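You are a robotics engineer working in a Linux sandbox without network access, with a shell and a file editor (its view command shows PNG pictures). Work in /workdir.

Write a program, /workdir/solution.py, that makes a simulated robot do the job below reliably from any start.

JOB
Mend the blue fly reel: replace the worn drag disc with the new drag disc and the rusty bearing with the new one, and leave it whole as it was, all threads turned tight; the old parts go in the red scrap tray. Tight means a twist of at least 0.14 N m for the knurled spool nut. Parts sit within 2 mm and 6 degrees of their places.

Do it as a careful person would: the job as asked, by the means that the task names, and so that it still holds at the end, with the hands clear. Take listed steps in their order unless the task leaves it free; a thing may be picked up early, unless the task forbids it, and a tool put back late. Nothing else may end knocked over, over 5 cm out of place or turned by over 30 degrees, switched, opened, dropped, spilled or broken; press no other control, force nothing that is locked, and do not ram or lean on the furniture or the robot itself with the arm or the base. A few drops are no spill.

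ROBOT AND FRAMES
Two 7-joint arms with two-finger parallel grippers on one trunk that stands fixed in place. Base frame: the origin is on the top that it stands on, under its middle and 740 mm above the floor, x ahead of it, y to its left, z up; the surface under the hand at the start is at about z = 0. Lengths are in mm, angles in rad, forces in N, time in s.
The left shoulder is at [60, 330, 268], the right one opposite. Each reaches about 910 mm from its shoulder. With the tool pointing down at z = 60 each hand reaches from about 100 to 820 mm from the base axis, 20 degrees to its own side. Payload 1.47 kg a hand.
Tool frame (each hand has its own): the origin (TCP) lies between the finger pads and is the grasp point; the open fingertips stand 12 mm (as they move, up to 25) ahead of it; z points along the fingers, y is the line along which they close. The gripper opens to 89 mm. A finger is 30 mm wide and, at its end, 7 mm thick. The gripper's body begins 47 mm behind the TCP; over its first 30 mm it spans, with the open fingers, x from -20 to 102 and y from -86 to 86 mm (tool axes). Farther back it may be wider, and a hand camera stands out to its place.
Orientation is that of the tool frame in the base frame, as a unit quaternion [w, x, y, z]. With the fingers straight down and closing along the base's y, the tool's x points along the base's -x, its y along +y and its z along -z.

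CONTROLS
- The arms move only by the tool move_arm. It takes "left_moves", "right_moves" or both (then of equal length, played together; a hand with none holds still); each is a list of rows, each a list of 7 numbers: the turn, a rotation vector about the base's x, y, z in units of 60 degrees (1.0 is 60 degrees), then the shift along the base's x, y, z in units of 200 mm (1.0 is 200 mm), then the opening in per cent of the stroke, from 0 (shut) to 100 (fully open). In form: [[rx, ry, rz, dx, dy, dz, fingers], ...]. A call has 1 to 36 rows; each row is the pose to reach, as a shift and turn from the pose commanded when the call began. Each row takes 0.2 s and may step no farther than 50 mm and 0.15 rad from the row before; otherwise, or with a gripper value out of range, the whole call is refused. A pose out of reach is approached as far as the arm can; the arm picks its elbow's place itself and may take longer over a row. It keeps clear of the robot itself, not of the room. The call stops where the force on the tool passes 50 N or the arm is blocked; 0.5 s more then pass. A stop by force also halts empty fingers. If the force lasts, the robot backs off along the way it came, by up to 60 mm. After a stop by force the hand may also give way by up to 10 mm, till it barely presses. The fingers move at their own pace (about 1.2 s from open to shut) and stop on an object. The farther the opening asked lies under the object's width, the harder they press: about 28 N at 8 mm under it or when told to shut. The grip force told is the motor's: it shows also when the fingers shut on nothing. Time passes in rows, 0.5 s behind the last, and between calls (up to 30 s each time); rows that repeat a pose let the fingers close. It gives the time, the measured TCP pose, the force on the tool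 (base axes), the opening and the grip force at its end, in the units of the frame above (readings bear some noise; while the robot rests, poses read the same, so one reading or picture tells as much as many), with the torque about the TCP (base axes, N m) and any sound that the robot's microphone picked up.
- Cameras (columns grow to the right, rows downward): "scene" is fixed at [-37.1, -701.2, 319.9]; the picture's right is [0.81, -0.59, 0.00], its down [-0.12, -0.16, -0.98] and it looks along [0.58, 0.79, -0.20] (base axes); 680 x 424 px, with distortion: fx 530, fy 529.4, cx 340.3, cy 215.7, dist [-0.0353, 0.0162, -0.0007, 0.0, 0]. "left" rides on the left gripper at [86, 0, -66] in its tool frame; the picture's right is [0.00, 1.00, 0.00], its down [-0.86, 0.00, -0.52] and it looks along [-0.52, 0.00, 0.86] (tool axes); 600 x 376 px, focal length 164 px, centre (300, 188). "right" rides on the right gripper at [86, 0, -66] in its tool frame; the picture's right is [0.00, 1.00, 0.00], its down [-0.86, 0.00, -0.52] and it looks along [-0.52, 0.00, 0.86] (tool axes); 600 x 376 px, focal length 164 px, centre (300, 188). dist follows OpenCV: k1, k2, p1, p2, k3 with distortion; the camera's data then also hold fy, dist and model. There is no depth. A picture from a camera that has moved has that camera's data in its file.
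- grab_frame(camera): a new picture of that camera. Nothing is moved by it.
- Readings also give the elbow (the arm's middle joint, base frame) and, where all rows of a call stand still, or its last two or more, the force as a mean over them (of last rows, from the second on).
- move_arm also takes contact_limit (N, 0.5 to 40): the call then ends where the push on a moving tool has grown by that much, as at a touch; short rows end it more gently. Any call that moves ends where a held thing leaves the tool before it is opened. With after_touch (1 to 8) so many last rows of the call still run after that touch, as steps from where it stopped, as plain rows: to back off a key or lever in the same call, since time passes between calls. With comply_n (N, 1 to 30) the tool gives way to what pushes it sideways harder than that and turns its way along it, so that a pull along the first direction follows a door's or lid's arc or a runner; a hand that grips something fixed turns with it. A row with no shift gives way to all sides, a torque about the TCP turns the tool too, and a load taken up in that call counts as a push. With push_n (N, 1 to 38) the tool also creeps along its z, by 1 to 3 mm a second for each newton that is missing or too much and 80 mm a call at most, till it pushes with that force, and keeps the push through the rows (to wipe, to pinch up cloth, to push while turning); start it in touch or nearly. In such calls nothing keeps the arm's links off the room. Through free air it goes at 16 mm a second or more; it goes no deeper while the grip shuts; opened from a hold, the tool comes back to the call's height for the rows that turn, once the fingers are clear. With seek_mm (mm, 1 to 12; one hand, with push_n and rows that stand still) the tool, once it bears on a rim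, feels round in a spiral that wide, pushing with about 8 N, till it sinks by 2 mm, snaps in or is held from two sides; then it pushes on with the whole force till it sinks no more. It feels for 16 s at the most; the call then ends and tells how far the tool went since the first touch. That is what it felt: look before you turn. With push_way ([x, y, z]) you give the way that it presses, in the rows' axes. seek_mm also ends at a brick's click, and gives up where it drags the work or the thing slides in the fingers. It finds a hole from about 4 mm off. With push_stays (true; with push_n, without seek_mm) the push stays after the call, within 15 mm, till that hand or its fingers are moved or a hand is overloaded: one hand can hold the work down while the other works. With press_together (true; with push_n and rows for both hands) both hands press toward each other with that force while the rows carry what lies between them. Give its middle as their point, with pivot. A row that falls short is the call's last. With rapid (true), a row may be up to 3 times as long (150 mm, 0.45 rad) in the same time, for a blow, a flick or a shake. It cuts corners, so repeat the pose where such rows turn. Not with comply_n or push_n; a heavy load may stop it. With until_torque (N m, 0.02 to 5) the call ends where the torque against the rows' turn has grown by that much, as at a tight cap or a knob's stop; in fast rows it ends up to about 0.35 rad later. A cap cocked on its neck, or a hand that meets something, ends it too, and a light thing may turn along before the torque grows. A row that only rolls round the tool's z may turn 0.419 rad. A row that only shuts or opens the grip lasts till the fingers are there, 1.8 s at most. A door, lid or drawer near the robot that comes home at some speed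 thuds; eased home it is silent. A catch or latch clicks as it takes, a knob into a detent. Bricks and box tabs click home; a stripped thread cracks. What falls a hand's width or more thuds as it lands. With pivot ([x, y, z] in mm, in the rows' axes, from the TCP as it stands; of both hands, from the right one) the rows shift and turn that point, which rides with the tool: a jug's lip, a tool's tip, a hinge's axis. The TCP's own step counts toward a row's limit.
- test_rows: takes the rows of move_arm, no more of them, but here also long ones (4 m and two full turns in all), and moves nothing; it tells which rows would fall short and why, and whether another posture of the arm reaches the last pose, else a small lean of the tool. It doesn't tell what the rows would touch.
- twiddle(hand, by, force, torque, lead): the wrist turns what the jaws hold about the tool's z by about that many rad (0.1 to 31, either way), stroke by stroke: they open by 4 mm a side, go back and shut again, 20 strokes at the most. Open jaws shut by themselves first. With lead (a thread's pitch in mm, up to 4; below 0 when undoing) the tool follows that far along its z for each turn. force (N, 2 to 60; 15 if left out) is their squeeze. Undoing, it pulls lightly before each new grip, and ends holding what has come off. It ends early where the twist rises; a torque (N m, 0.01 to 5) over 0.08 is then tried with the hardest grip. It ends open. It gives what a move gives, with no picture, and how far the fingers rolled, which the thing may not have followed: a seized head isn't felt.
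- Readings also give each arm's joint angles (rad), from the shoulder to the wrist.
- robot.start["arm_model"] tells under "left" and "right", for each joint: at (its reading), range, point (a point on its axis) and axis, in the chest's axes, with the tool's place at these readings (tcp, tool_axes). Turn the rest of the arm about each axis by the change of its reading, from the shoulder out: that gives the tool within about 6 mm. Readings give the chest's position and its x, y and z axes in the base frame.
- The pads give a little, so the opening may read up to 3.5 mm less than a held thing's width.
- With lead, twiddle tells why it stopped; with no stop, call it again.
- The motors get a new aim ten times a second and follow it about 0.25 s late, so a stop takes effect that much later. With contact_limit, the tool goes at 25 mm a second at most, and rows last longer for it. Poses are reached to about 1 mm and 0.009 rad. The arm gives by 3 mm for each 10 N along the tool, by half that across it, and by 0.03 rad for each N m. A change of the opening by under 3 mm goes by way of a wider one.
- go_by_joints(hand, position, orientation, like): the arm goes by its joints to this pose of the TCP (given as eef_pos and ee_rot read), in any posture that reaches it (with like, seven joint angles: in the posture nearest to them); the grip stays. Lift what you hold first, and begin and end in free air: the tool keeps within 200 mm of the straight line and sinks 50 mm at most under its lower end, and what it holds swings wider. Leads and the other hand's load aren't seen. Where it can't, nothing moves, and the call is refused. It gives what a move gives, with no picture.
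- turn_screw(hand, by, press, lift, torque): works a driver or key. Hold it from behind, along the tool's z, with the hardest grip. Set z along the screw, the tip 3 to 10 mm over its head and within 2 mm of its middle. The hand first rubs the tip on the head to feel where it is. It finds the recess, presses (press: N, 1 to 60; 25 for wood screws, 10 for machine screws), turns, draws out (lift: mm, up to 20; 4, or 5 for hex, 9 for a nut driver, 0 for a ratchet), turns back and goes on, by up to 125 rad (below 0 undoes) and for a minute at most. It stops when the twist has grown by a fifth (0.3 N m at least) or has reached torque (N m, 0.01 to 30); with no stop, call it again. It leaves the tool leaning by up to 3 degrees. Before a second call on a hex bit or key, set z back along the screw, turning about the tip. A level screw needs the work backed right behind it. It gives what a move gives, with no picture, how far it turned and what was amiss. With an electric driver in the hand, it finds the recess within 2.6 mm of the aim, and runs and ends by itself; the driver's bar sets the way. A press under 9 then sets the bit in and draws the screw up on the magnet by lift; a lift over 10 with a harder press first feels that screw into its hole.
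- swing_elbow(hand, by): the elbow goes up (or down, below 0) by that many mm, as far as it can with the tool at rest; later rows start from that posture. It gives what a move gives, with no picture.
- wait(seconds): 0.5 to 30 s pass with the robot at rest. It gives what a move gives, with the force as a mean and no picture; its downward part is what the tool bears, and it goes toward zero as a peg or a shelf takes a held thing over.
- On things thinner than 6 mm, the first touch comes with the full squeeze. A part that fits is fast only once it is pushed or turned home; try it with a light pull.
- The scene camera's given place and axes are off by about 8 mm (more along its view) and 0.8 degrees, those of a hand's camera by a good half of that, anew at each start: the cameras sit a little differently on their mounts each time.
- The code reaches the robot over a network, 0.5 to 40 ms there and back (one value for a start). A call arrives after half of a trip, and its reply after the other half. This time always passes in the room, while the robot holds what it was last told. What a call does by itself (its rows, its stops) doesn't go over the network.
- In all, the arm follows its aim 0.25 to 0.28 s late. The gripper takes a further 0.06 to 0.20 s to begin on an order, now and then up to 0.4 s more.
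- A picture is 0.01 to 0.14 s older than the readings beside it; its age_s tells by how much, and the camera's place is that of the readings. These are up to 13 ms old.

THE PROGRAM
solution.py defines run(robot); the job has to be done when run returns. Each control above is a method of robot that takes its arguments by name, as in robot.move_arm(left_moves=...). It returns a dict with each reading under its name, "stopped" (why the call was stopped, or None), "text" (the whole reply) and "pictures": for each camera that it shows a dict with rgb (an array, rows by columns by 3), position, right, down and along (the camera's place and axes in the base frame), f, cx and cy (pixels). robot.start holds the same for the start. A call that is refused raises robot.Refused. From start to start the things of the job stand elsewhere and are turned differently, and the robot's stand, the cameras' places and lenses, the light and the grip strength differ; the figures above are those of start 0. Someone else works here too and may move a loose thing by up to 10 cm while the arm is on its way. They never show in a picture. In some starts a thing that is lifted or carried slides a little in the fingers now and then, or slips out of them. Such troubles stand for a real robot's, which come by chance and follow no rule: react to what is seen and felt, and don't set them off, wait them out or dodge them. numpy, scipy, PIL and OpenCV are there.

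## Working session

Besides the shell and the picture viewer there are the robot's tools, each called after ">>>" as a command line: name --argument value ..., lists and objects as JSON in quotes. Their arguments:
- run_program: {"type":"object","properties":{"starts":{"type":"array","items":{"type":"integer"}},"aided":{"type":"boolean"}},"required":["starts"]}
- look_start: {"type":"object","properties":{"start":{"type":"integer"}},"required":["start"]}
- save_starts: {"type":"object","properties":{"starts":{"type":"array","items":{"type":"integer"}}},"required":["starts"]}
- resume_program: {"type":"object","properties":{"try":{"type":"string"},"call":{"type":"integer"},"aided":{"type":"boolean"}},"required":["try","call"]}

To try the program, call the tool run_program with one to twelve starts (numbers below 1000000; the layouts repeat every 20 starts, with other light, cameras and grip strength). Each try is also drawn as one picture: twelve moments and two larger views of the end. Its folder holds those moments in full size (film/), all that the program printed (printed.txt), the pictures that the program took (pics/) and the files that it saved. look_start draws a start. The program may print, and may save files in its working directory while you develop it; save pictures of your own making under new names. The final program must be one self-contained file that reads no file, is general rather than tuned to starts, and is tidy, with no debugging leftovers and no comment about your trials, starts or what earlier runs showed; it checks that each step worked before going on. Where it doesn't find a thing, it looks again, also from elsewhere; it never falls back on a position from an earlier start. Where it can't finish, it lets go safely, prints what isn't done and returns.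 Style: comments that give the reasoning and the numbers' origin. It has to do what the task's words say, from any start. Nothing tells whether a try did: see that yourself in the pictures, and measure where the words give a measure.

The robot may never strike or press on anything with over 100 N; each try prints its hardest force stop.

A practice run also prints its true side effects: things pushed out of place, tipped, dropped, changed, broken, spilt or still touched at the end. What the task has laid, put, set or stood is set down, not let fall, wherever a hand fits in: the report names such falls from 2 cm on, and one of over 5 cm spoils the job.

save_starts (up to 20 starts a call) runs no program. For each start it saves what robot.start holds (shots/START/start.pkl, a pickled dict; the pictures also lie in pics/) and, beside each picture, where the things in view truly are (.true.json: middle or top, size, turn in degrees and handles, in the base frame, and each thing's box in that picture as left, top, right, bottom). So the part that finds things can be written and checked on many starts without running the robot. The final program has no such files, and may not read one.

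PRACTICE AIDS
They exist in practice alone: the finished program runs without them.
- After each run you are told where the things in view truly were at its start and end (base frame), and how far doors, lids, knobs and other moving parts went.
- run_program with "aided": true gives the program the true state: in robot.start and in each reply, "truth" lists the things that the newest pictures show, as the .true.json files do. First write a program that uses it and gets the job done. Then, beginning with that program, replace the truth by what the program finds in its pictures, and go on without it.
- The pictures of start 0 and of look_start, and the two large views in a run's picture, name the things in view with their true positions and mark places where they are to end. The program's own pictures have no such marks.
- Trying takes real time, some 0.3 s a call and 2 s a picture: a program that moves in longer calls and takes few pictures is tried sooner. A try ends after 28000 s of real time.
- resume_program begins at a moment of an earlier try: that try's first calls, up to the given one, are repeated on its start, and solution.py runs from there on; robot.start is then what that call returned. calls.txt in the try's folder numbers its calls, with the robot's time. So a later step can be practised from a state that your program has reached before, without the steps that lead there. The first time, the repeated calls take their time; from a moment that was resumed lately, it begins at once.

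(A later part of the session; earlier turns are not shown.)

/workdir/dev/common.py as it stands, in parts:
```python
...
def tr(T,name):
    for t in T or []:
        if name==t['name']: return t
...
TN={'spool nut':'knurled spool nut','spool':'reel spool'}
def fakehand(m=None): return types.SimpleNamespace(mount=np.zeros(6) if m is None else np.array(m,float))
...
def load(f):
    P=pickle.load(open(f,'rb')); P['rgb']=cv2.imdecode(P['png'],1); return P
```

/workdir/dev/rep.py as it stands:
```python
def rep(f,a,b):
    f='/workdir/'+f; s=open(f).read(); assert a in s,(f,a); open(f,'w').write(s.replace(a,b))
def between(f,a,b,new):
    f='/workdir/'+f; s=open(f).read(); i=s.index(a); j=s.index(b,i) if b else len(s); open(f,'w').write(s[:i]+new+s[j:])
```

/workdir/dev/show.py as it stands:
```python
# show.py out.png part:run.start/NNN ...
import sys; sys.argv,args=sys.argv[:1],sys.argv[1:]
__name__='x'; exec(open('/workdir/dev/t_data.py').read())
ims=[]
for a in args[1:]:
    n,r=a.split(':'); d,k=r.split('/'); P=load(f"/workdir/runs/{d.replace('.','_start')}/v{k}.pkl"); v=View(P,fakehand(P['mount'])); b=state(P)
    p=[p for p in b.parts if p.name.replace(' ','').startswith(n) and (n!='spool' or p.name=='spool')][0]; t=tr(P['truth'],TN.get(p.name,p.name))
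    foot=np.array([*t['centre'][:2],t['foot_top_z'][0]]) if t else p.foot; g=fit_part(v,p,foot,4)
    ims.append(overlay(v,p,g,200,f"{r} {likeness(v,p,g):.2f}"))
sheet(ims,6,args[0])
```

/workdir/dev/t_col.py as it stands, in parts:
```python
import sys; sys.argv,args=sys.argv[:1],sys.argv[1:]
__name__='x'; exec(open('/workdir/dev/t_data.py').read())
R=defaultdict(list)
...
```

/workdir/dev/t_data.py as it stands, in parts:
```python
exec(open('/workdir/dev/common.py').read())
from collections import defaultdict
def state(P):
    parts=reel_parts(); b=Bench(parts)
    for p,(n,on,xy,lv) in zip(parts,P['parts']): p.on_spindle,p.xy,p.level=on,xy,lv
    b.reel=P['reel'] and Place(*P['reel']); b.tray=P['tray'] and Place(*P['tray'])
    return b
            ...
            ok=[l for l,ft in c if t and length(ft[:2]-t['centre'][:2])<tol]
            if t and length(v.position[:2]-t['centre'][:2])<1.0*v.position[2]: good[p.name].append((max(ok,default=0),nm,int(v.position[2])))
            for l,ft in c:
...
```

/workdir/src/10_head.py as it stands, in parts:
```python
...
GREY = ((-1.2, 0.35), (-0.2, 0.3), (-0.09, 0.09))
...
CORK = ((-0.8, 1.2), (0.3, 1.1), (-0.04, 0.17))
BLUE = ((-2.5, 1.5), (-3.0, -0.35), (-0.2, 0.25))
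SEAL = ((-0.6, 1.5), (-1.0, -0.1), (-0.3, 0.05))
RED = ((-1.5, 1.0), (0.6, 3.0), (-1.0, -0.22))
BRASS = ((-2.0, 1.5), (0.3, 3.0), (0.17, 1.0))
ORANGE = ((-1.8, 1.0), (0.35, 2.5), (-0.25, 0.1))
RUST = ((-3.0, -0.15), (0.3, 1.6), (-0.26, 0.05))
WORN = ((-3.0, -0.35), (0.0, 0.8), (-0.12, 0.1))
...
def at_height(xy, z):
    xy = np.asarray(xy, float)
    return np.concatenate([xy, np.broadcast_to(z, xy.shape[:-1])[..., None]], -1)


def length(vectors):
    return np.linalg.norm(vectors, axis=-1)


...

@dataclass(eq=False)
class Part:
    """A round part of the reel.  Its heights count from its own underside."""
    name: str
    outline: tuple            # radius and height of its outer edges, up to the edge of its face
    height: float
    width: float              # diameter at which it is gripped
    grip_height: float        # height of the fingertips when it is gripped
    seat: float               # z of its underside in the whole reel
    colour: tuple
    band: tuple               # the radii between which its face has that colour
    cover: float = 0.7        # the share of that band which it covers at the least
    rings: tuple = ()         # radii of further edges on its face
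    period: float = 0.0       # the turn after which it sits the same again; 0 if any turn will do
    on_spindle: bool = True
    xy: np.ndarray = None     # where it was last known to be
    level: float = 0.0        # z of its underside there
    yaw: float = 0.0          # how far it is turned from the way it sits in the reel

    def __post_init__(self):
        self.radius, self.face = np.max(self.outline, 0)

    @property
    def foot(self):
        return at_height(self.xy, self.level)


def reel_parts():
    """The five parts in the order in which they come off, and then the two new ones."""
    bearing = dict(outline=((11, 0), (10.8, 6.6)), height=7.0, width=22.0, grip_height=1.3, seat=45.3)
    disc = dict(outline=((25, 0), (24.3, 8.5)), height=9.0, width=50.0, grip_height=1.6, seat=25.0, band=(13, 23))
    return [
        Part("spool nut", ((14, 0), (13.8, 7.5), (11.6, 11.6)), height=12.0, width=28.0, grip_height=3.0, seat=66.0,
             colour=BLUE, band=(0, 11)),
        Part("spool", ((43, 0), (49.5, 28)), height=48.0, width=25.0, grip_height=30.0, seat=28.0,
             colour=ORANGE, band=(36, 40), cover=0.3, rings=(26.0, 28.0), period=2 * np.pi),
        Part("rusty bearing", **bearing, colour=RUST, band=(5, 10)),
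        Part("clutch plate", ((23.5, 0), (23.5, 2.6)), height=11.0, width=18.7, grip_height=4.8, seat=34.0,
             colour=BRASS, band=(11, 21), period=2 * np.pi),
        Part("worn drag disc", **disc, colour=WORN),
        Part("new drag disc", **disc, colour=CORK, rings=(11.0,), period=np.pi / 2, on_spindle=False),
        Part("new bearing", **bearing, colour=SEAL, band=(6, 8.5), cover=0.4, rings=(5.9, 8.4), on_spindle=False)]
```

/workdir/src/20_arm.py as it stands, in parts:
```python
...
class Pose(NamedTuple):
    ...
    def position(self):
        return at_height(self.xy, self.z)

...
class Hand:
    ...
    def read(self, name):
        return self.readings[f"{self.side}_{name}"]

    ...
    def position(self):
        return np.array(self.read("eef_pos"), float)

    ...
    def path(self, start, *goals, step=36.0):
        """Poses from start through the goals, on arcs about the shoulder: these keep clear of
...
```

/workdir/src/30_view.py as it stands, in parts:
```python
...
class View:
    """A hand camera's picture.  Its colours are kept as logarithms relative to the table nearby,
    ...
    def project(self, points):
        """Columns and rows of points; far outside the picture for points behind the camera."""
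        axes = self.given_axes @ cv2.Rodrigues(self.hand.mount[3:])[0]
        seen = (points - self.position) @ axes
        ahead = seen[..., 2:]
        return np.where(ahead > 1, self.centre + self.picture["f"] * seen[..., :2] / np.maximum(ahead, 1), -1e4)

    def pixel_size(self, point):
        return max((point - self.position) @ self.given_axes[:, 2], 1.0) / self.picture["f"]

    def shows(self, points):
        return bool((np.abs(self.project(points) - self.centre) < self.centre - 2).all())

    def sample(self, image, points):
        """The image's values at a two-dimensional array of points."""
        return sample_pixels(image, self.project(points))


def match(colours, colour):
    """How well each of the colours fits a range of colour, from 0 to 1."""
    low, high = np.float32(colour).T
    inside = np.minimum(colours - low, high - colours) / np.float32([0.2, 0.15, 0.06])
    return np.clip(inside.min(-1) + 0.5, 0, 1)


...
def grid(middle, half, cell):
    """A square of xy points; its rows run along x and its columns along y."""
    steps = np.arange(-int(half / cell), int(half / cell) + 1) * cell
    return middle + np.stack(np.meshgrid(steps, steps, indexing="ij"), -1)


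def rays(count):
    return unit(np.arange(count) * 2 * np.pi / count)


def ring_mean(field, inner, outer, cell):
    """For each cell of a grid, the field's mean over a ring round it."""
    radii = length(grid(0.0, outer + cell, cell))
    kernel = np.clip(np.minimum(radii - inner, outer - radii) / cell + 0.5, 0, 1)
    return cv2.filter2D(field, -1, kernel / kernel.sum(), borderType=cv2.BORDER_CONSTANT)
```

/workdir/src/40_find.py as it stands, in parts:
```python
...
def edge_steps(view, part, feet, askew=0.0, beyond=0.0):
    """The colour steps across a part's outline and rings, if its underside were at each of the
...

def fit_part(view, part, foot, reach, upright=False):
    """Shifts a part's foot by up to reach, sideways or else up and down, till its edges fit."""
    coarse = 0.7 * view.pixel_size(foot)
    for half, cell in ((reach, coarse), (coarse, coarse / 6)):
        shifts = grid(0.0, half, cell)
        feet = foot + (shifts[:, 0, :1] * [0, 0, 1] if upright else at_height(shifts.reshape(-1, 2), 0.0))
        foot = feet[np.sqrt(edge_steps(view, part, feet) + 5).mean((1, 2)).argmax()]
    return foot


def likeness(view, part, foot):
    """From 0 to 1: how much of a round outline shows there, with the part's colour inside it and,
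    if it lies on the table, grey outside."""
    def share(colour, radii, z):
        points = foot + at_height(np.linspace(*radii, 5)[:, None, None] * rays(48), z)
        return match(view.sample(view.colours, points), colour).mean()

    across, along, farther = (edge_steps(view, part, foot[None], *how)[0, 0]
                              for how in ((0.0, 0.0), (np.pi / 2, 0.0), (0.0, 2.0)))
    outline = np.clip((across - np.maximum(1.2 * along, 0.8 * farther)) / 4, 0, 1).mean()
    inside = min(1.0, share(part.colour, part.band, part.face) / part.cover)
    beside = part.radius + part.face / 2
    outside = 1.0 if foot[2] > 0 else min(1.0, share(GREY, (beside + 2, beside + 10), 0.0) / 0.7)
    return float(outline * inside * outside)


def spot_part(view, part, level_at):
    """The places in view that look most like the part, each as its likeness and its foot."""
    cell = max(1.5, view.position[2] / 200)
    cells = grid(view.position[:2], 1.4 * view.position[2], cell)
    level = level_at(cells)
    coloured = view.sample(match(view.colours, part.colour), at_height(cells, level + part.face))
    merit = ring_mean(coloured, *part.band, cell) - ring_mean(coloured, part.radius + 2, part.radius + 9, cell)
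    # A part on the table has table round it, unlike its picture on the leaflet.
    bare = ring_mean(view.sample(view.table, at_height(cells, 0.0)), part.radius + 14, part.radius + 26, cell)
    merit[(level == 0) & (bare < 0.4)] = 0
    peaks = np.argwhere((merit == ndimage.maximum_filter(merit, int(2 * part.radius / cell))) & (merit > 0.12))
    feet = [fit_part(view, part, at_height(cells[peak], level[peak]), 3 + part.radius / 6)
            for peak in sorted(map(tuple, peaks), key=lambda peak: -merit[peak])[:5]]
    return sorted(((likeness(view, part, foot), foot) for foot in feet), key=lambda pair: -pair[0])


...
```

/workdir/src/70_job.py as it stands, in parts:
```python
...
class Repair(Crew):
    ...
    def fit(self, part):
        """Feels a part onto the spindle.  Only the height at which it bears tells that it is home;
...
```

View /tmp/a.png

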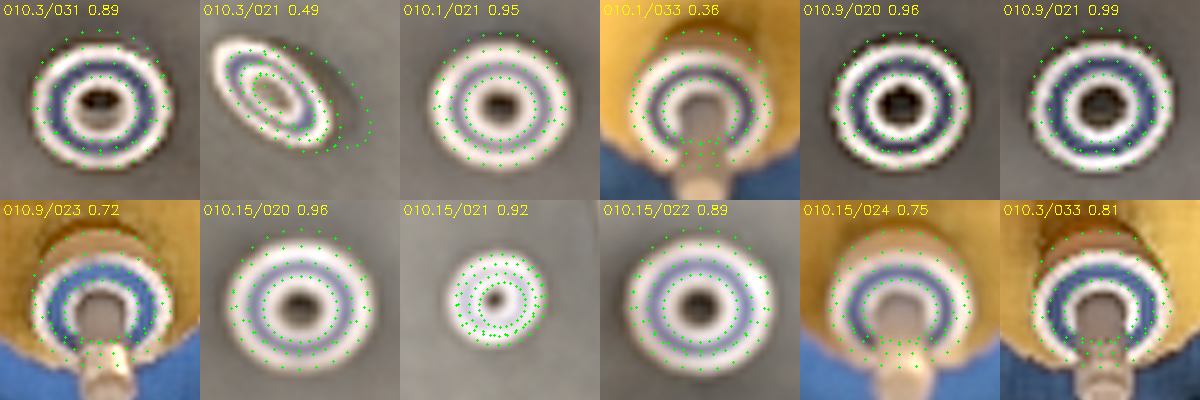

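```bash
cd /workdir && cat > /tmp/e.py <<'EOF'
import sys; sys.path.insert(0,'/workdir/dev')
from rep import *
H='src/10_head.py'
rep(H,"SEAL = ((-0.6, 1.5), (-1.0, -0.1), (-0.3, 0.05))","SEAL = ((-0.6, 1.5), (-1.0, -0.03), (-0.3, 0.0))\nSTEEL = ((0.08, 2.0), (-0.4, 0.38), (-0.14, 0.06))")
rep(H,"ORANGE = ((-1.8, 1.0), (0.35, 2.5), (-0.25, 0.1))\n","")
rep(H,'''@dataclass(eq=False)
class Part:''','''class Band(NamedTuple):
    """A ring on a part's face, with the least share of it that a colour covers."""
    colour: tuple
    radii: tuple
    cover: float = 0.7


@dataclass(eq=False)
class Part:''')
between(H,"    colour: tuple\n    band: tuple ","    rings: tuple = ()","    bands: tuple              # the colours by which it is known\n")
between(H,"    bearing = dict(outline","\n\n# -----",'''    bearing = dict(outline=((11, 0), (10.8, 6.6)), height=7.0, width=22.0, grip_height=1.3, seat=45.3)
    disc = dict(outline=((25, 0), (24.3, 8.5)), height=9.0, width=50.0, grip_height=1.6, seat=25.0)
    return [
        Part("spool nut", ((14, 0), (13.8, 7.5), (11.6, 11.6)), height=12.0, width=28.0, grip_height=3.0, seat=66.0,
             bands=(Band(BLUE, (0, 11)),)),
        Part("spool", ((43, 0), (49.5, 28)), height=48.0, width=25.0, grip_height=30.0, seat=28.0,
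             bands=(Band(STEEL, (30, 48), 0.6),), rings=(26.0, 28.0), period=2 * np.pi),
        Part("rusty bearing", **bearing, bands=(Band(RUST, (5, 10)),)),
        Part("clutch plate", ((23.5, 0), (23.5, 2.6)), height=11.0, width=18.7, grip_height=4.8, seat=34.0,
             bands=(Band(BRASS, (11, 21)),), period=2 * np.pi),
        Part("worn drag disc", **disc, bands=(Band(WORN, (13, 23)),)),
        Part("new drag disc", **disc, bands=(Band(CORK, (13, 23)),), rings=(11.0,), period=np.pi / 2,
             on_spindle=False),
        Part("new bearing", **bearing, bands=(Band(SEAL, (6, 8.5), 0.4), Band(STEEL, (8.8, 10.3), 0.5)),
             rings=(5.9, 8.4), on_spindle=False)]
''')
F='src/40_find.py'
rep(F,"    inside = min(1.0, share(part.colour, part.band, part.face) / part.cover)\n","    inside = np.prod([min(1.0, share(colour, radii, part.face) / cover) for colour, radii, cover in part.bands])\n")
rep(F,'''    coloured = view.sample(match(view.colours, part.colour), at_height(cells, level + part.face))
    merit = ring_mean(coloured, *part.band, cell) -''','''    colour, radii, _ = part.bands[0]
    coloured = view.sample(match(view.colours, colour), at_height(cells, level + part.face))
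    merit = ring_mean(coloured, *radii, cell) -''')
between(F,"def fit_part(","def likeness",'''def fit_part(view, part, foot, reach):
    """Shifts a part's foot sideways by up to reach, till its edges fit."""
    coarse = 0.7 * view.pixel_size(foot)
    for half, cell in ((reach, coarse), (coarse, coarse / 6)):
        feet = foot + at_height(grid(0.0, half, cell).reshape(-1, 2), 0.0)
        foot = feet[np.sqrt(edge_steps(view, part, feet) + 5).mean((1, 2)).argmax()]
    return foot


''')
EOF
python /tmp/e.py; cat > /tmp/e.py <<'EOF'
import sys; sys.path.insert(0,'/workdir/dev')
from rep import *
rep('dev/t_data.py',"if t and length(v.position[:2]-t['centre'][:2])<1.0*v.position[2]:","if t and length(v.position[:2]-t['centre'][:2])<1.0*v.position[2] and v.shows(np.array(t['centre'])+at_height(p.radius*rays(8),p.height/2)) and not (P['held'] and length(v.project(np.array(t['centre']))-[300,200])<70):")
EOF
python /tmp/e.py; time python dev/t_data.py runs/010_start*; cat dev/t_start.py
```

```text
exec(open('/workdir/dev/common.py').read())
parts=reel_parts()
for i in sorted(int(x) for x in os.listdir('shots')):
    S=pickle.load(open(f'shots/{i}/start.pkl','rb')); T=start_truth(i)
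    for side in ('right','left'):
        t0=time.time()
        v=View(S['pictures'][side],fakehand())
        m,p=spot_reel(v)
        out=f"{i:2d} {side[0]} reel {m:.2f} {np.round(p.xy-T['reel spool']['centre'][:2])} {np.degrees(wrap(p.yaw-np.radians(T['reel spool']['yaw']+90))):.0f}".ljust(36)
        t=spot_tray(v)
        out+=(f" tray {np.round(t.xy-T['scrap tray']['centre'][:2])} {np.degrees(wrap(t.yaw-np.radians(T['scrap tray']['yaw']),np.pi)):.0f}" if t else ' tray -').ljust(22)
        for part in parts:
            f=spot_part(v,part,lambda c:c[...,0]*0)
            for l,foot in f:
                tt=T.get(part.name)
                e=length(foot[:2]-tt['centre'][:2]) if tt else 999
                if e<20: 
                    out+=f" | {part.name[4:8]} {l:.2f} e{e:.0f}"
                    if 'disc' in part.name:
                        part.xy=foot[:2]; a,s=square_turn(v,part); out+=f" sq{np.degrees(wrap(a-np.radians(tt['yaw']),np.pi/2)):.0f}/{s:.0f}"
                elif l>0.4: out+=f" | FALSE {part.name} {l:.2f} {np.round(foot[:2])}"
        print(out,'%.1fs'%(time.time()-t0))Traceback (most recent call last):
  File "/tmp/e.py", line 17, in <module>
    between(H,"    bearing = dict(outline","\n\n# -----",'''    bearing = dict(outline=((11, 0), (10.8, 6.6)), height=7.0, width=22.0, grip_height=1.3, seat=45.3)
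    ~~~~~~~^^^^^^^^^^^^^^^^^^^^^^^^^^^^^^^^^^^^^^^^^^^^^^^^^^^^^^^^^^^^^^^^^^^^^^^^^^^^^^^^^^^^^^^^^^^^^^^^^^^^^^^^^^^^^^^^^^^^^^^^^^^^^^^^^^^^^^^^^^^^^^^^^^^^^^^
        disc = dict(outline=((25, 0), (24.3, 8.5)), height=9.0, width=50.0, grip_height=1.6, seat=25.0)
        ^^^^^^^^^^^^^^^^^^^^^^^^^^^^^^^^^^^^^^^^^^^^^^^^^^^^^^^^^^^^^^^^^^^^^^^^^^^^^^^^^^^^^^^^^^^^^^^
    ...<12 lines>...
                 rings=(5.9, 8.4), on_spindle=False)]
                 ^^^^^^^^^^^^^^^^^^^^^^^^^^^^^^^^^^^^
    ''')
    ^^^^
  File "/workdir/dev/rep.py", line 4, in between
    f='/workdir/'+f; s=open(f).read(); i=s.index(a); j=s.index(b,i) if b else len(s); open(f,'w').write(s[:i]+new+s[j:])
                                                       ~~~~~~~^^^^^
ValueError: substring not found
Traceback (most recent call last):
  File "/workdir/dev/t_data.py", line 11, in <module>
    P=load(f); v=View(P,fakehand(P['mount'])); b=state(P); nm=f.split('/')[1].replace('_start','.')+'/'+f[-7:-4]
                                                 ~~~~~^^^
  File "/workdir/dev/t_data.py", line 4, in state
    parts=reel_parts(); b=Bench(parts)
  File "<string>", line 155, in reel_parts
TypeError: Part.__init__() got an unexpected keyword argument 'colour'

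real	0m0.768s
user	0m0.760s
sys	0m0.126s
```

```bash
cd /workdir && cat > /tmp/e.py <<'EOF'
import sys; sys.path.insert(0,'/workdir/dev')
from rep import *
H='src/10_head.py'
between(H,"    bearing = dict(outline",None,'''    bearing = dict(outline=((11, 0), (10.8, 6.6)), height=7.0, width=22.0, grip_height=1.3, seat=45.3)
    disc = dict(outline=((25, 0), (24.3, 8.5)), height=9.0, width=50.0, grip_height=1.6, seat=25.0)
    return [
        Part("spool nut", ((14, 0), (13.8, 7.5), (11.6, 11.6)), height=12.0, width=28.0, grip_height=3.0, seat=66.0,
             bands=(Band(BLUE, (0, 11)),)),
        Part("spool", ((43, 0), (49.5, 28)), height=48.0, width=25.0, grip_height=30.0, seat=28.0,
             bands=(Band(STEEL, (30, 48), 0.6),), rings=(26.0, 28.0), period=2 * np.pi),
        Part("rusty bearing", **bearing, bands=(Band(RUST, (5, 10)),)),
        Part("clutch plate", ((23.5, 0), (23.5, 2.6)), height=11.0, width=18.7, grip_height=4.8, seat=34.0,
             bands=(Band(BRASS, (11, 21)),), period=2 * np.pi),
        Part("worn drag disc", **disc, bands=(Band(WORN, (13, 23)),)),
        Part("new drag disc", **disc, bands=(Band(CORK, (13, 23)),), rings=(11.0,), period=np.pi / 2,
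             on_spindle=False),
        Part("new bearing", **bearing, bands=(Band(SEAL, (6, 8.5), 0.4), Band(STEEL, (8.8, 10.3), 0.5)),
             rings=(5.9, 8.4), on_spindle=False)]
''')
F='src/40_find.py'
rep(F,"    inside = min(1.0, share(part.colour, part.band, part.face) / part.cover)\n","    inside = np.prod([min(1.0, share(colour, radii, part.face) / cover) for colour, radii, cover in part.bands])\n")
rep(F,'''    coloured = view.sample(match(view.colours, part.colour), at_height(cells, level + part.face))
    merit = ring_mean(coloured, *part.band, cell) -''','''    colour, radii, _ = part.bands[0]
    coloured = view.sample(match(view.colours, colour), at_height(cells, level + part.face))
    merit = ring_mean(coloured, *radii, cell) -''')
between(F,"def fit_part(","def likeness",'''def fit_part(view, part, foot, reach):
    """Shifts a part's foot sideways by up to reach, till its edges fit."""
    coarse = 0.7 * view.pixel_size(foot)
    for half, cell in ((reach, coarse), (coarse, coarse / 6)):
        feet = foot + at_height(grid(0.0, half, cell).reshape(-1, 2), 0.0)
        foot = feet[np.sqrt(edge_steps(view, part, feet) + 5).mean((1, 2)).argmax()]
    return foot


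''')
EOF
python /tmp/e.py; time python dev/t_data.py runs/010_start* & python dev/t_start.py | cut -c1-190; wait
```

```text
 0 r reel 0.83 [7. 2.] 0             tray [10.  2.] 0      | FALSE spool 0.54 [515. 133.] | FALSE spool 0.49 [ 573. -200.] | FALSE rusty bearing 0.45 [ 689. -358.] | FALSE worn drag disc 0.5
 0 l reel 0.75 [-3. -3.] 0           tray [-2. -4.] -0     | FALSE spool 0.41 [515. 116.] | FALSE rusty bearing 0.40 [689. 413.] | FALSE worn drag disc 0.59 [700. 426.] | drag 0.98 e6 sq9/1 
 1 r reel 0.60 [-13.   3.] 0         tray [-11.   2.] -1   | FALSE spool 0.41 [ 465. -293.] | drag 0.88 e13 sq2/6 | bear 0.65 e11 1.7s
 1 l reel 0.87 [ 3. -1.] 0           tray [ 6. -5.] -0     | FALSE worn drag disc 0.58 [653. 345.] | drag 1.00 e3 sq-0/4 | FALSE new drag disc 0.41 [325.  57.] | bear 0.88 e1 1.6s
 2 r reel 0.68 [6. 0.] 0             tray -                | FALSE clutch plate 0.42 [ 560. -633.] | drag 0.96 e6 sq-1/22 | FALSE new drag disc 0.41 [ 275. -164.] 1.3s
 2 l reel 0.83 [0. 0.] 0             tray [ 1. -2.] -1     | FALSE spool 0.51 [ 413. -299.] | drag 1.00 e2 sq7/2 | FALSE new drag disc 0.55 [272. -36.] 1.2s
 3 r reel 0.13 [ 175. -161.] 78      tray -                | FALSE new drag disc 0.56 [219. -61.] 1.5s
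 3 l reel 0.35 [52. -1.] 2           tray [-4.  1.] -0     | FALSE spool 0.46 [380. 163.] 1.4s
 4 r reel 0.88 [ 5. -5.] 0           tray -                | FALSE rusty bearing 0.51 [ 681. -485.] | drag 0.88 e7 sq-2/11 | FALSE new drag disc 0.50 [377. -71.] | bear 1.00 e7 1.9s
 4 l reel 0.82 [10.  1.] 0           tray [ 4. -3.] -0     | FALSE worn drag disc 0.57 [700. 354.] | drag 0.47 e9 sq21/1 1.8s
 5 r reel 0.64 [-4.  2.] 0           tray [-1.  5.] -0     | FALSE spool 0.48 [ 446. -330.] | drag 0.68 e5 sq-0/24 | bear 0.66 e5 2.0s
 5 l reel 0.77 [-3. -6.] 0           tray [ -3. -10.] -0   | FALSE rusty bearing 0.49 [671. 376.] | FALSE rusty bearing 0.43 [669. 400.] | FALSE worn drag disc 0.60 [680. 390.] | drag 0.69 e
 6 r reel 0.05 [ 167. -266.] -114    tray -                | drag 0.98 e8 sq-33/1 | bear 0.98 e8 2.0s
 6 l reel 0.07 [261.  97.] -92       tray -                | bear 0.61 e6 1.9s
 7 r reel 0.59 [-10.  -4.] 0         tray -                | FALSE worn drag disc 0.57 [662. 146.] | drag 1.00 e4 sq-4/0 | FALSE new drag disc 0.42 [433.  10.] | bear 0.88 e5 1.9s
 7 l reel 0.50 [ 1. -1.] 0           tray -                | FALSE worn drag disc 0.58 [662.  34.] | drag 0.94 e6 sq4/1 | FALSE new drag disc 0.46 [445.   7.] | FALSE new drag disc 0.45 [439
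 8 r reel 0.65 [-4.  3.] 0           tray -                | FALSE spool 0.41 [ 451. -283.] | drag 0.96 e3 sq-2/32 | bear 1.00 e3 1.9s
 8 l reel 0.84 [ 2. -1.] 0           tray [ 3. -0.] -0     | FALSE spool 0.51 [445.  52.] | FALSE spool 0.42 [ 455. -286.] | drag 1.00 e3 sq-9/1 | bear 0.98 e5 2.0s
 9 r reel 0.62 [ 0. 10.] 0           tray -                | drag 0.89 e9 sq1/4 | FALSE new drag disc 0.45 [564.  17.] | FALSE new drag disc 0.43 [432. 136.] | FALSE new drag disc 0.41 [436.
 9 l reel 0.57 [ 6. -5.] 0           tray [11. -4.] 1      | FALSE worn drag disc 0.51 [ 706. -139.] | drag 0.96 e8 sq-1/4 | FALSE new drag disc 0.46 [447.   4.] | bear 0.92 e12 1.9s
10 r reel 0.78 [ 4. -2.] 0           tray [ 7. -2.] 0      | FALSE spool 0.48 [ 441. -335.] | drag 0.92 e7 sq-1/29 | FALSE new drag disc 0.43 [ 274. -114.] | bear 1.00 e5 1.9s
10 l reel 0.53 [11.  2.] 0           tray [ 6. -4.] 1      | FALSE spool 0.47 [458.   6.] | drag 0.97 e11 sq-1/11 | FALSE new drag disc 0.48 [277.  11.] | bear 0.93 e12 2.0s
11 r reel 0.76 [-3.  1.] 0           tray [-2.  1.] -0     | drag 1.00 e2 sq0/6 | FALSE new drag disc 0.42 [318. -14.] | bear 0.69 e3 1.9s
11 l reel 0.76 [ 1. -0.] 0           tray [0. 2.] 1        | drag 0.98 e1 sq-14/2 | bear 0.96 e2 1.5s
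12 r reel 0.90 [ 3. -4.] 0           tray [ 4. -9.] -0     | drag 0.88 e4 sq1/30 | bear 1.00 e5 1.3s
12 l reel 0.86 [-1.  0.] 0           tray [-1.  0.] 0      | FALSE spool 0.41 [500.  32.] | drag 0.98 e1 sq-2/5 | FALSE new drag disc 0.42 [321.  18.] | bear 1.00 e2 1.2s
13 r reel 0.62 [6. 4.] 0             tray [5. 5.] 3        | FALSE spool 0.46 [ 493. -360.] | FALSE clutch plate 0.59 [ 626. -705.] | drag 1.00 e6 sq-0/12 | bear 0.92 e7 1.2s
13 l reel 0.20 [62. -0.] 10          tray [-5. -3.] -1     | FALSE new drag disc 0.44 [314. -87.] 1.5s
14 r reel 0.67 [14. -9.] 0           tray -                | FALSE spool 0.41 [ 467. -197.] | FALSE clutch plate 0.44 [ 630. -586.] | drag 0.90 e9 sq-1/25 | FALSE new drag disc 0.44 [323. -7
14 l reel 0.18 [59.  0.] 2           tray [-10.  -0.] -0   | FALSE spool 0.45 [480. 140.] | FALSE worn drag disc 0.49 [680. 386.] | bear 1.00 e17 1.5s
15 r reel 0.59 [-8. -1.] 0           tray -                | FALSE spool 0.47 [ 534. -320.] | drag 1.00 e4 sq-3/3 | bear 0.83 e4 1.9s
15 l reel 0.94 [ 0. -1.] 0           tray [-1. -5.] 0      | FALSE rusty bearing 0.43 [702. 339.] | FALSE rusty bearing 0.41 [701. 321.] | FALSE worn drag disc 0.51 [713. 329.] | drag 0.98 e
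16 r reel 0.74 [-6. -0.] 0           tray -                | FALSE spool 0.57 [ 544. -185.] | FALSE worn drag disc 0.59 [ 666. -506.] | drag 1.00 e4 sq1/16 | bear 0.98 e4 2.0s
16 l reel 0.63 [-4. -4.] 2           tray [-5. -3.] 1      | FALSE spool 0.54 [ 551. -197.] | FALSE spool 0.42 [528. 142.] | FALSE rusty bearing 0.43 [700. 339.] | FALSE worn drag disc 0.56 
17 r reel 0.93 [ 1. -2.] 0           tray [-2. -9.] 1      | FALSE worn drag disc 0.59 [ 648. -355.] | drag 0.94 e3 sq1/12 | FALSE new drag disc 0.40 [261. -12.] | bear 1.00 e1 2.1s
17 l reel 0.60 [-1. -6.] 0           tray [4. 5.] 1        | drag 0.97 e9 sq43/0 | FALSE new drag disc 0.43 [375. 116.] | bear 0.98 e9 1.8s
19 r reel 0.47 [-6. 13.] 0           tray -                | FALSE clutch plate 0.53 [ 615. -705.] | drag 0.92 e11 sq-3/11 1.8s
19 l reel 0.90 [-5. -1.] 0           tray [-5. -3.] -0     | FALSE spool 0.41 [457.  40.] | drag 0.90 e6 sq2/7 | FALSE new drag disc 0.46 [314. -91.] 1.8s
== new drag disc 21 median 0.94
  low : 0.00:010.3/005@176 0.87:010.9/002@566 0.90:010.3/014@177 0.91:010.9/014@176 0.92:010.1/011@184 0.92:010.9/001@566 0.92:010.15/014@172 0.92:010.15/013@174 0.92:010.1/015@182 0.92:010.9/013@177
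  false: 0.61:010.15/012=[266. -31.]@10 0.56:010.3/011=[113.  60.]@10 0.55:010.15/009=[341. -32.]@10 0.53:010.9/014=[447.   3.]@10 0.51:010.15/001=[ 381. -157.]@0 0.51:010.1/013=[216.  70.]@10 0.51:010.3/009=[112.  72.]@10 0.50:010.1/009=[322.  75.]@10 0.50:010.1/011=drag disc@0 0.50:010.15/010=[266. -30.]@10
== new bearing 25 median 0.95
  low : 0.85:010.1/001@564 0.85:010.3/013@178 0.89:010.15/022@169 0.90:010.3/001@565 0.90:010.3/031@179 0.90:010.15/013@174 0.92:010.1/031@183 0.92:010.1/027@182 0.92:010.15/018@191 0.93:010.9/020@191
  false: 0.74:010.3/006=[200. -18.]@10 0.71:010.15/002=[ 108. -285.]@0 0.68:010.15/006=[290. -45.]@10 0.66:010.15/018=drag disc@33 0.63:010.1/001=[105. 382.]@0 0.63:010.3/002=[ 93. 372.]@0 0.61:010.1/001=[-20. 356.]@0 0.61:010.9/016=drag disc@33 0.60:010.15/007=[272. -66.]@56 0.59:010.1/003=[255.  62.]@10
== spool nut 45 median 0.98
  low : 0.58:010.9/025@206 0.79:010.3/026@181 0.84:010.3/017@182 0.92:010.9/013@177 0.92:010.1/016@182 0.93:010.3/019@181 0.94:010.3/012@234 0.94:010.3/022@393 0.94:010.3/025@393 0.96:010.3/020@182
  false: 0.70:010.15/012=[315. -62.]@25 0.63:010.3/012=[159.  36.]@25 0.63:010.1/035=[230.  41.]@25 0.60:010.3/030=[132.  35.]@25 0.59:010.3/030=[210.  -8.]@10 0.59:010.3/021=[209.  -9.]@10 0.58:010.15/015=drag disc@25 0.58:010.1/025=[262. -36.]@25 0.58:010.3/027=[210. -10.]@10 0.58:010.3/018=[181.  15.]@25
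== rusty bearing 22 median 1.00
  low : 0.96:010.3/020@182 0.96:010.3/026@181 0.98:010.3/023@183 0.98:010.3/025@393 0.98:010.3/029@178 0.98:010.3/030@298 0.99:010.3/028@393 1.00:010.1/010@236 1.00:010.1/013@236 1.00:010.1/034@291
  false: 0.66:010.1/010=[188. 346.]@0 0.65:010.1/010=[187. 251.]@0 0.64:010.1/041=[329. -32.]@10 0.63:010.15/010=[241. 154.]@0 0.63:010.1/013=[179. 211.]@0 0.63:010.15/010=[241. 248.]@0 0.63:010.15/026=[ 260. -180.]@10 0.62:010.15/012=[235. 287.]@0 0.61:010.1/041=[302. -15.]@10 0.61:010.3/012=[ 80. 208.]@0
== worn drag disc 14 median 0.89
  low : 0.77:010.1/034@291 0.87:010.3/022@393 0.88:010.3/021@297 0.88:010.15/012@240 0.89:010.3/030@298 0.89:010.3/024@296 0.89:010.3/025@393 0.89:010.3/028@393 0.93:010.1/013@236 0.96:010.3/012@234
  false: 0.59:010.1/037=[  60. -212.]@0 0.57:010.1/037=[ 123. -419.]@0 0.56:010.3/025=[-45. 275.]@0 0.55:010.1/036=[ 156. -368.]@0 0.54:010.3/022=[138. 370.]@0 0.53:010.3/022=[-45. 280.]@0 0.52:010.1/036=[ -37. -266.]@0 0.51:010.3/012=[207.  24.]@10 0.51:010.3/028=[-50. 277.]@0 0.50:010.15/012=[361. -74.]@10
== clutch plate 10 median 0.98
  low : 0.87:010.3/015@175 0.90:010.9/017@177 0.92:010.3/016@179 0.98:010.15/017@184 0.98:010.3/012@234 0.98:010.3/017@182 1.00:010.1/014@185 1.00:010.1/018@183 1.00:010.15/015@172 1.00:010.15/016@173
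  false: 
== spool 12 median 0.95
  low : 0.77:010.3/022@393 0.78:010.3/025@393 0.80:010.3/028@393 0.82:010.9/011@231 0.84:010.9/024@176 0.95:010.1/039@177 0.95:010.9/010@230 0.97:010.1/040@176 0.97:010.3/034@182 0.98:010.1/034@291
  false: 0.52:010.3/012=[ 80. 319.]@0 0.41:010.1/037=[  87. -308.]@0 0.39:010.1/037=[ 479. -291.]@0 0.38:010.9/012=[ 85. 317.]@0 0.37:010.9/011=[ 72. 308.]@0 0.37:010.3/031=[  49. -317.]@0 0.36:010.3/021=[346.  88.]@0 0.34:010.3/029=[ 88. 310.]@0 0.34:010.3/011=[ 81. 324.]@0 0.34:010.1/036=[  80. -306.]@0
real	1m37.605s
user	1m34.705s
sys	0m2.453s
```

```bash
cd /workdir && cat > /tmp/e.py <<'EOF'
import sys; sys.path.insert(0,'/workdir/dev')
from rep import *
F='src/40_find.py'
between(F,"def likeness(","def spot_part",'''def likeness(view, part, foot, sectors=slice(0, 4)):
    """From 0 to 1: how much of a round outline shows there, with the part's colours inside it and,
    if it lies on the table, grey outside.  Corners and shadows pass for half of a part, so of
    eight sectors the four worst count, unless others are asked for."""
    def share(colour, radii, cover, z):
        points = foot + at_height(np.linspace(*radii, 5)[:, None, None] * rays(48), z)
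        return np.minimum(match(view.sample(view.colours, points), colour).reshape(5, 8, 6).mean((0, 2)) / cover, 1)

    across, along, farther = (edge_steps(view, part, foot[None], *how)[0, 0]
                              for how in ((0.0, 0.0), (np.pi / 2, 0.0), (0.0, 2.0)))
    merits = np.clip((across - np.maximum(1.2 * along, 0.8 * farther)) / 4, 0, 1).reshape(8, 6).mean(1)
    for band in part.bands:
        merits *= share(*band, part.face)
    if foot[2] == 0:
        merits *= share(GREY, part.radius + part.face / 2 + np.array([2, 10]), 0.7, 0.0)
    return float(np.sort(merits)[sectors].mean())


''')
rep('dev/t_data.py','l>0.3','l>0.2')
rep('dev/t_start.py','elif l>0.4','elif l>0.33')
rep('dev/t_start.py','''out=f"{i:2d} {side[0]} reel''','''out=f"{i:2d} {side[0]}"; out0=f"{i:2d} {side[0]} reel''')
rep('dev/t_start.py','''out+=(f" tray''','''out0+=(f" tray''')
EOF
python /tmp/e.py; time python dev/t_data.py runs/010_start* > /tmp/o.txt & python dev/t_start.py | cut -c1-190; wait; cat /tmp/o.txt
```

```text
 0 r | drag 1.00 e8 sq-2/6 | bear 1.00 e11 1.6s
 0 l | drag 0.79 e6 sq9/1 | bear 0.42 e5 1.5s
 1 r | drag 0.75 e13 sq2/6 | bear 0.29 e11 1.9s
 1 l | drag 1.00 e3 sq-0/4 | bear 0.75 e1 1.6s
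 2 r | drag 0.92 e6 sq-1/22 1.7s
 2 l | drag 1.00 e2 sq7/2 1.3s
 3 r 1.3s
 3 l 1.3s
 4 r | drag 0.75 e7 sq-2/11 | bear 1.00 e7 1.3s
 4 l | drag 0.09 e9 sq21/1 1.3s
 5 r | drag 0.43 e5 sq-0/24 | bear 0.35 e5 1.3s
 5 l | drag 0.38 e8 sq-2/5 | bear 1.00 e12 1.2s
 6 r | drag 0.80 e8 sq-33/1 | bear 0.92 e8 1.3s
 6 l | bear 0.26 e6 1.2s
 7 r | drag 0.95 e4 sq-4/0 | bear 0.25 e5 1.4s
 7 l | drag 0.50 e6 sq4/1 | bear 1.00 e6 1.4s
 8 r | drag 0.92 e3 sq-2/32 | bear 1.00 e3 1.3s
 8 l | drag 0.95 e3 sq-9/1 | bear 0.96 e5 1.3s
 9 r | drag 0.77 e9 sq1/4 | bear 0.71 e13 1.3s
 9 l | drag 0.91 e8 sq-1/4 | bear 0.83 e12 1.3s
10 r | drag 0.83 e7 sq-1/29 | bear 1.00 e5 1.3s
10 l | drag 0.95 e11 sq-1/11 | bear 0.86 e12 1.3s
11 r | drag 1.00 e2 sq0/6 | bear 0.38 e3 1.3s
11 l | drag 0.89 e1 sq-14/2 | bear 0.92 e2 1.3s
12 r | drag 0.75 e4 sq1/30 | bear 1.00 e5 1.3s
12 l | drag 0.96 e1 sq-2/5 | bear 1.00 e2 1.2s
13 r | drag 1.00 e6 sq-0/12 | bear 0.83 e7 1.3s
13 l 1.2s
14 r | drag 0.79 e9 sq-1/25 | bear 1.00 e9 1.3s
14 l | bear 1.00 e17 1.3s
15 r | drag 1.00 e4 sq-3/3 | bear 0.67 e4 1.2s
15 l | drag 0.94 e2 sq6/2 | bear 0.88 e3 1.2s
16 r | drag 1.00 e4 sq1/16 | bear 0.96 e4 1.3s
16 l | drag 1.00 e10 sq7/3 | bear 1.00 e9 1.2s
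17 r | drag 0.88 e3 sq1/12 | bear 1.00 e1 1.2s
17 l | drag 0.78 e9 sq43/0 | bear 0.96 e9 1.2s
19 r | drag 0.83 e11 sq-3/11 1.2s
19 l | drag 0.79 e6 sq2/7 1.2s
== new drag disc 21 median 0.85
  low : 0.00:010.3/005@176 0.73:010.9/002@566 0.79:010.3/014@177 0.82:010.9/014@176 0.83:010.15/001@566 0.83:010.1/011@184 0.83:010.9/001@566 0.84:010.15/014@172 0.85:010.15/013@174 0.85:010.1/015@182
  false: 0.42:010.9/012=drag disc@4 0.42:010.1/011=drag disc@0 0.39:010.15/012=[266. -31.]@10 0.38:010.1/009=[322.  75.]@10 0.35:010.15/010=[371. -26.]@10 0.35:010.15/004=[367. -38.]@10 0.35:010.3/009=[217.  75.]@10 0.34:010.1/013=[322.  74.]@10 0.34:010.3/009=[112.  72.]@10 0.34:010.1/010=[321.  74.]@10
== new bearing 25 median 0.89
  low : 0.70:010.1/001@564 0.71:010.3/013@178 0.78:010.15/022@169 0.79:010.3/001@565 0.81:010.3/031@179 0.81:010.15/013@174 0.83:010.1/031@183 0.84:010.1/027@182 0.85:010.15/018@191 0.85:010.9/020@191
  false: 0.44:010.15/006=[290. -45.]@10 0.35:010.9/008=[516.   9.]@56 0.32:010.3/006=[200. -18.]@10 0.31:010.1/008=[277. -30.]@56 0.29:010.15/008=[ 326. -129.]@56 0.27:010.15/007=[272. -66.]@56 0.26:010.1/001=[105. 382.]@0 0.25:010.15/008=[ 315. -138.]@56 0.25:010.15/007=[257. -83.]@56 0.24:010.1/003=[255.  62.]@10
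== spool nut 45 median 0.96
  low : 0.21:010.9/025@206 0.58:010.3/026@181 0.59:010.3/017@182 0.80:010.1/016@182 0.84:010.9/013@177 0.85:010.3/019@181 0.87:010.3/012@234 0.88:010.3/022@393 0.88:010.3/025@393 0.88:010.1/017@184
  false: 0.46:010.15/012=[315. -62.]@25 0.41:010.1/035=[230.  41.]@25 0.39:010.3/012=[159.  36.]@25 0.37:010.3/018=[181.  15.]@25 0.37:010.3/011=[159.  36.]@25 0.36:010.1/025=[262. -36.]@25 0.33:010.3/027=[210. -10.]@10 0.32:010.9/021=[492.   8.]@25 0.32:010.1/034=[229.  42.]@25 0.31:010.1/037=[270. -41.]@25
== rusty bearing 22 median 1.00
  low : 0.92:010.3/026@181 0.92:010.3/020@182 0.96:010.3/023@183 0.96:010.3/025@393 0.96:010.3/029@178 0.96:010.3/030@298 0.98:010.3/028@393 1.00:010.1/010@236 1.00:010.1/013@236 1.00:010.1/034@291
  false: 0.36:010.3/017=[172. -32.]@25 0.35:010.1/010=[188. 346.]@0 0.33:010.1/010=[187. 251.]@0 0.32:010.3/012=[ 80. 208.]@0 0.30:010.15/010=[241. 248.]@0 0.29:010.15/026=[ 260. -180.]@10 0.29:010.3/025=crap tray@4 0.29:010.3/028=drag disc@4 0.29:010.1/041=[329. -32.]@10 0.27:010.3/017=[209.  11.]@10
== worn drag disc 14 median 0.79
  low : 0.65:010.1/034@291 0.67:010.3/021@297 0.71:010.3/024@296 0.72:010.3/022@393 0.73:010.3/030@298 0.73:010.3/028@393 0.77:010.15/012@240 0.81:010.3/025@393 0.81:010.1/013@236 0.86:010.3/027@296
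  false: 0.25:010.1/037=[  60. -212.]@0 0.25:010.3/025=[-45. 275.]@0 0.24:010.3/022=[-45. 280.]@0 0.24:010.15/012=[361. -74.]@10 0.22:010.3/028=[-50. 277.]@0 0.21:010.3/035=[150. -79.]@10 0.20:010.3/012=[207.  24.]@10
== clutch plate 10 median 0.96
  low : 0.74:010.3/015@175 0.78:010.9/017@177 0.83:010.3/016@179 0.96:010.15/017@184 0.96:010.3/012@234 0.96:010.3/017@182 1.00:010.1/014@185 1.00:010.1/018@183 1.00:010.15/015@172 1.00:010.15/016@173
  false: 
== spool 12 median 0.61
  low : 0.44:010.3/022@393 0.45:010.9/011@231 0.48:010.9/024@176 0.51:010.3/028@393 0.52:010.3/025@393 0.59:010.9/010@230 0.63:010.15/025@172 0.71:010.1/039@177 0.73:010.3/034@182 0.75:010.1/040@176
  false: 0.25:010.3/012=[ 80. 319.]@0
real	1m25.200s
user	1m23.096s
sys	0m2.156s
```

```bash
cd /workdir && cat > dev/fac.py <<'EOF'
import sys; sys.argv,args=sys.argv[:1],sys.argv[1:]
__name__='x'; exec(open('/workdir/dev/t_data.py').read())
np.set_printoptions(precision=1)
for a in args:
    n,r=a.split(':'); d,k=r.split('/'); P=load(f"/workdir/runs/{d.replace('.','_start')}/v{k}.pkl"); view=v=View(P,fakehand(P['mount'])); b=state(P)
    part=p=[p for p in b.parts if p.name.replace(' ','').startswith(n) and (n!='spool' or p.name=='spool')][0]; t=tr(P['truth'],TN.get(p.name,p.name))
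    foot=np.array([*t['centre'][:2],t['foot_top_z'][0]]) if t else p.foot; foot=fit_part(v,p,foot,4)
    def share(colour, radii, cover, z):
        points = foot + at_height(np.linspace(*radii, 5)[:, None, None] * rays(48), z)
        return np.minimum(match(view.sample(view.colours, points), colour).reshape(5, 8, 6).mean((0, 2)) / cover, 1)
    across, along, farther = (edge_steps(view, part, foot[None], *how)[0, 0] for how in ((0.0, 0.0), (np.pi / 2, 0.0), (0.0, 2.0)))
    print(a,'out',np.clip((across - np.maximum(1.2 * along, 0.8 * farther)) / 4, 0, 1).reshape(8, 6).mean(1),*[share(*bd,part.face) for bd in part.bands],'grey',share(GREY, part.radius + part.face / 2 + np.array([2, 10]), 0.7, 0.0))
EOF
A="spool:010.3/022 spool:010.9/011 spool:010.9/024 spool:010.9/010 spool:010.15/025 spool:010.1/039 spoolnut:010.9/025 spoolnut:010.3/026 newd:010.3/014 newb:010.3/013 worn:010.1/034 clutch:010.3/015"; python dev/fac.py $A; python dev/show.py /tmp/a.png $A
```

```text
spool:010.3/022 out [0.5 1.  1.  0.7 1.  1.  0.5 0.3] [1. 1. 1. 1. 1. 1. 1. 1.] grey [1.  1.  1.  0.4 0.9 1.  1.  1. ]
spool:010.9/011 out [1.  0.8 0.3 0.5 0.8 1.  1.  1. ] [1. 1. 1. 1. 1. 1. 1. 1.] grey [1.  1.  1.  1.  1.  1.  0.3 0.5]
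spool:010.9/024 out [1.  1.  1.  0.2 0.7 0.8 1.  1. ] [1. 1. 1. 1. 1. 1. 1. 1.] grey [1.  1.  1.  0.3 0.  1.  1.  1. ]
spool:010.9/010 out [1.  1.  0.4 0.7 1.  1.  1.  1. ] [1.  1.  1.  1.  0.8 1.  1.  1. ] grey [1.  1.  1.  1.  1.  1.  0.2 0.5]
spool:010.15/025 out [1.  1.  1.  1.  1.  1.  1.  0.8] [1. 1. 1. 1. 1. 1. 1. 1.] grey [1.  1.  1.  1.  1.  0.3 0.4 1. ]
spool:010.1/039 out [1.  1.  1.  1.  0.8 1.  0.8 1. ] [1. 1. 1. 1. 1. 1. 1. 1.] grey [1.  1.  1.  1.  1.  0.4 0.9 1. ]
spoolnut:010.9/025 out [1.  0.  0.5 0.3 1.  1.  1.  1. ] [1. 1. 1. 1. 1. 1. 1. 1.] grey [1.  0.  0.  0.  0.8 1.  1.  1. ]
spoolnut:010.3/026 out [1.  1.  0.7 0.6 0.6 0.6 1.  1. ] [1. 1. 1. 1. 1. 1. 1. 1.] grey [1. 1. 1. 1. 1. 1. 1. 1.]
newd:010.3/014 out [0.8 1.  1.  1.  1.  0.8 0.7 0.7] [1. 1. 1. 1. 1. 1. 1. 1.] grey [1.  1.  0.8 1.  1.  1.  1.  1. ]
newb:010.3/013 out [1.  0.2 0.8 1.  0.9 1.  1.  1. ] [1. 1. 1. 1. 1. 1. 1. 1.] [1. 1. 1. 1. 1. 1. 1. 1.] grey [1. 1. 1. 1. 1. 1. 1. 1.]
worn:010.1/034 out [0.7 1.  1.  1.  1.  1.  1.  1. ] [0.7 0.8 0.7 0.9 1.  0.7 0.9 0.8] grey [0. 0. 0. 0. 0. 0. 0. 0.]
clutch:010.3/015 out [1.  1.  1.  1.  0.5 1.  1.  0.5] [1. 1. 1. 1. 1. 1. 1. 1.] grey [1. 1. 1. 1. 1. 1. 1. 1.]
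```

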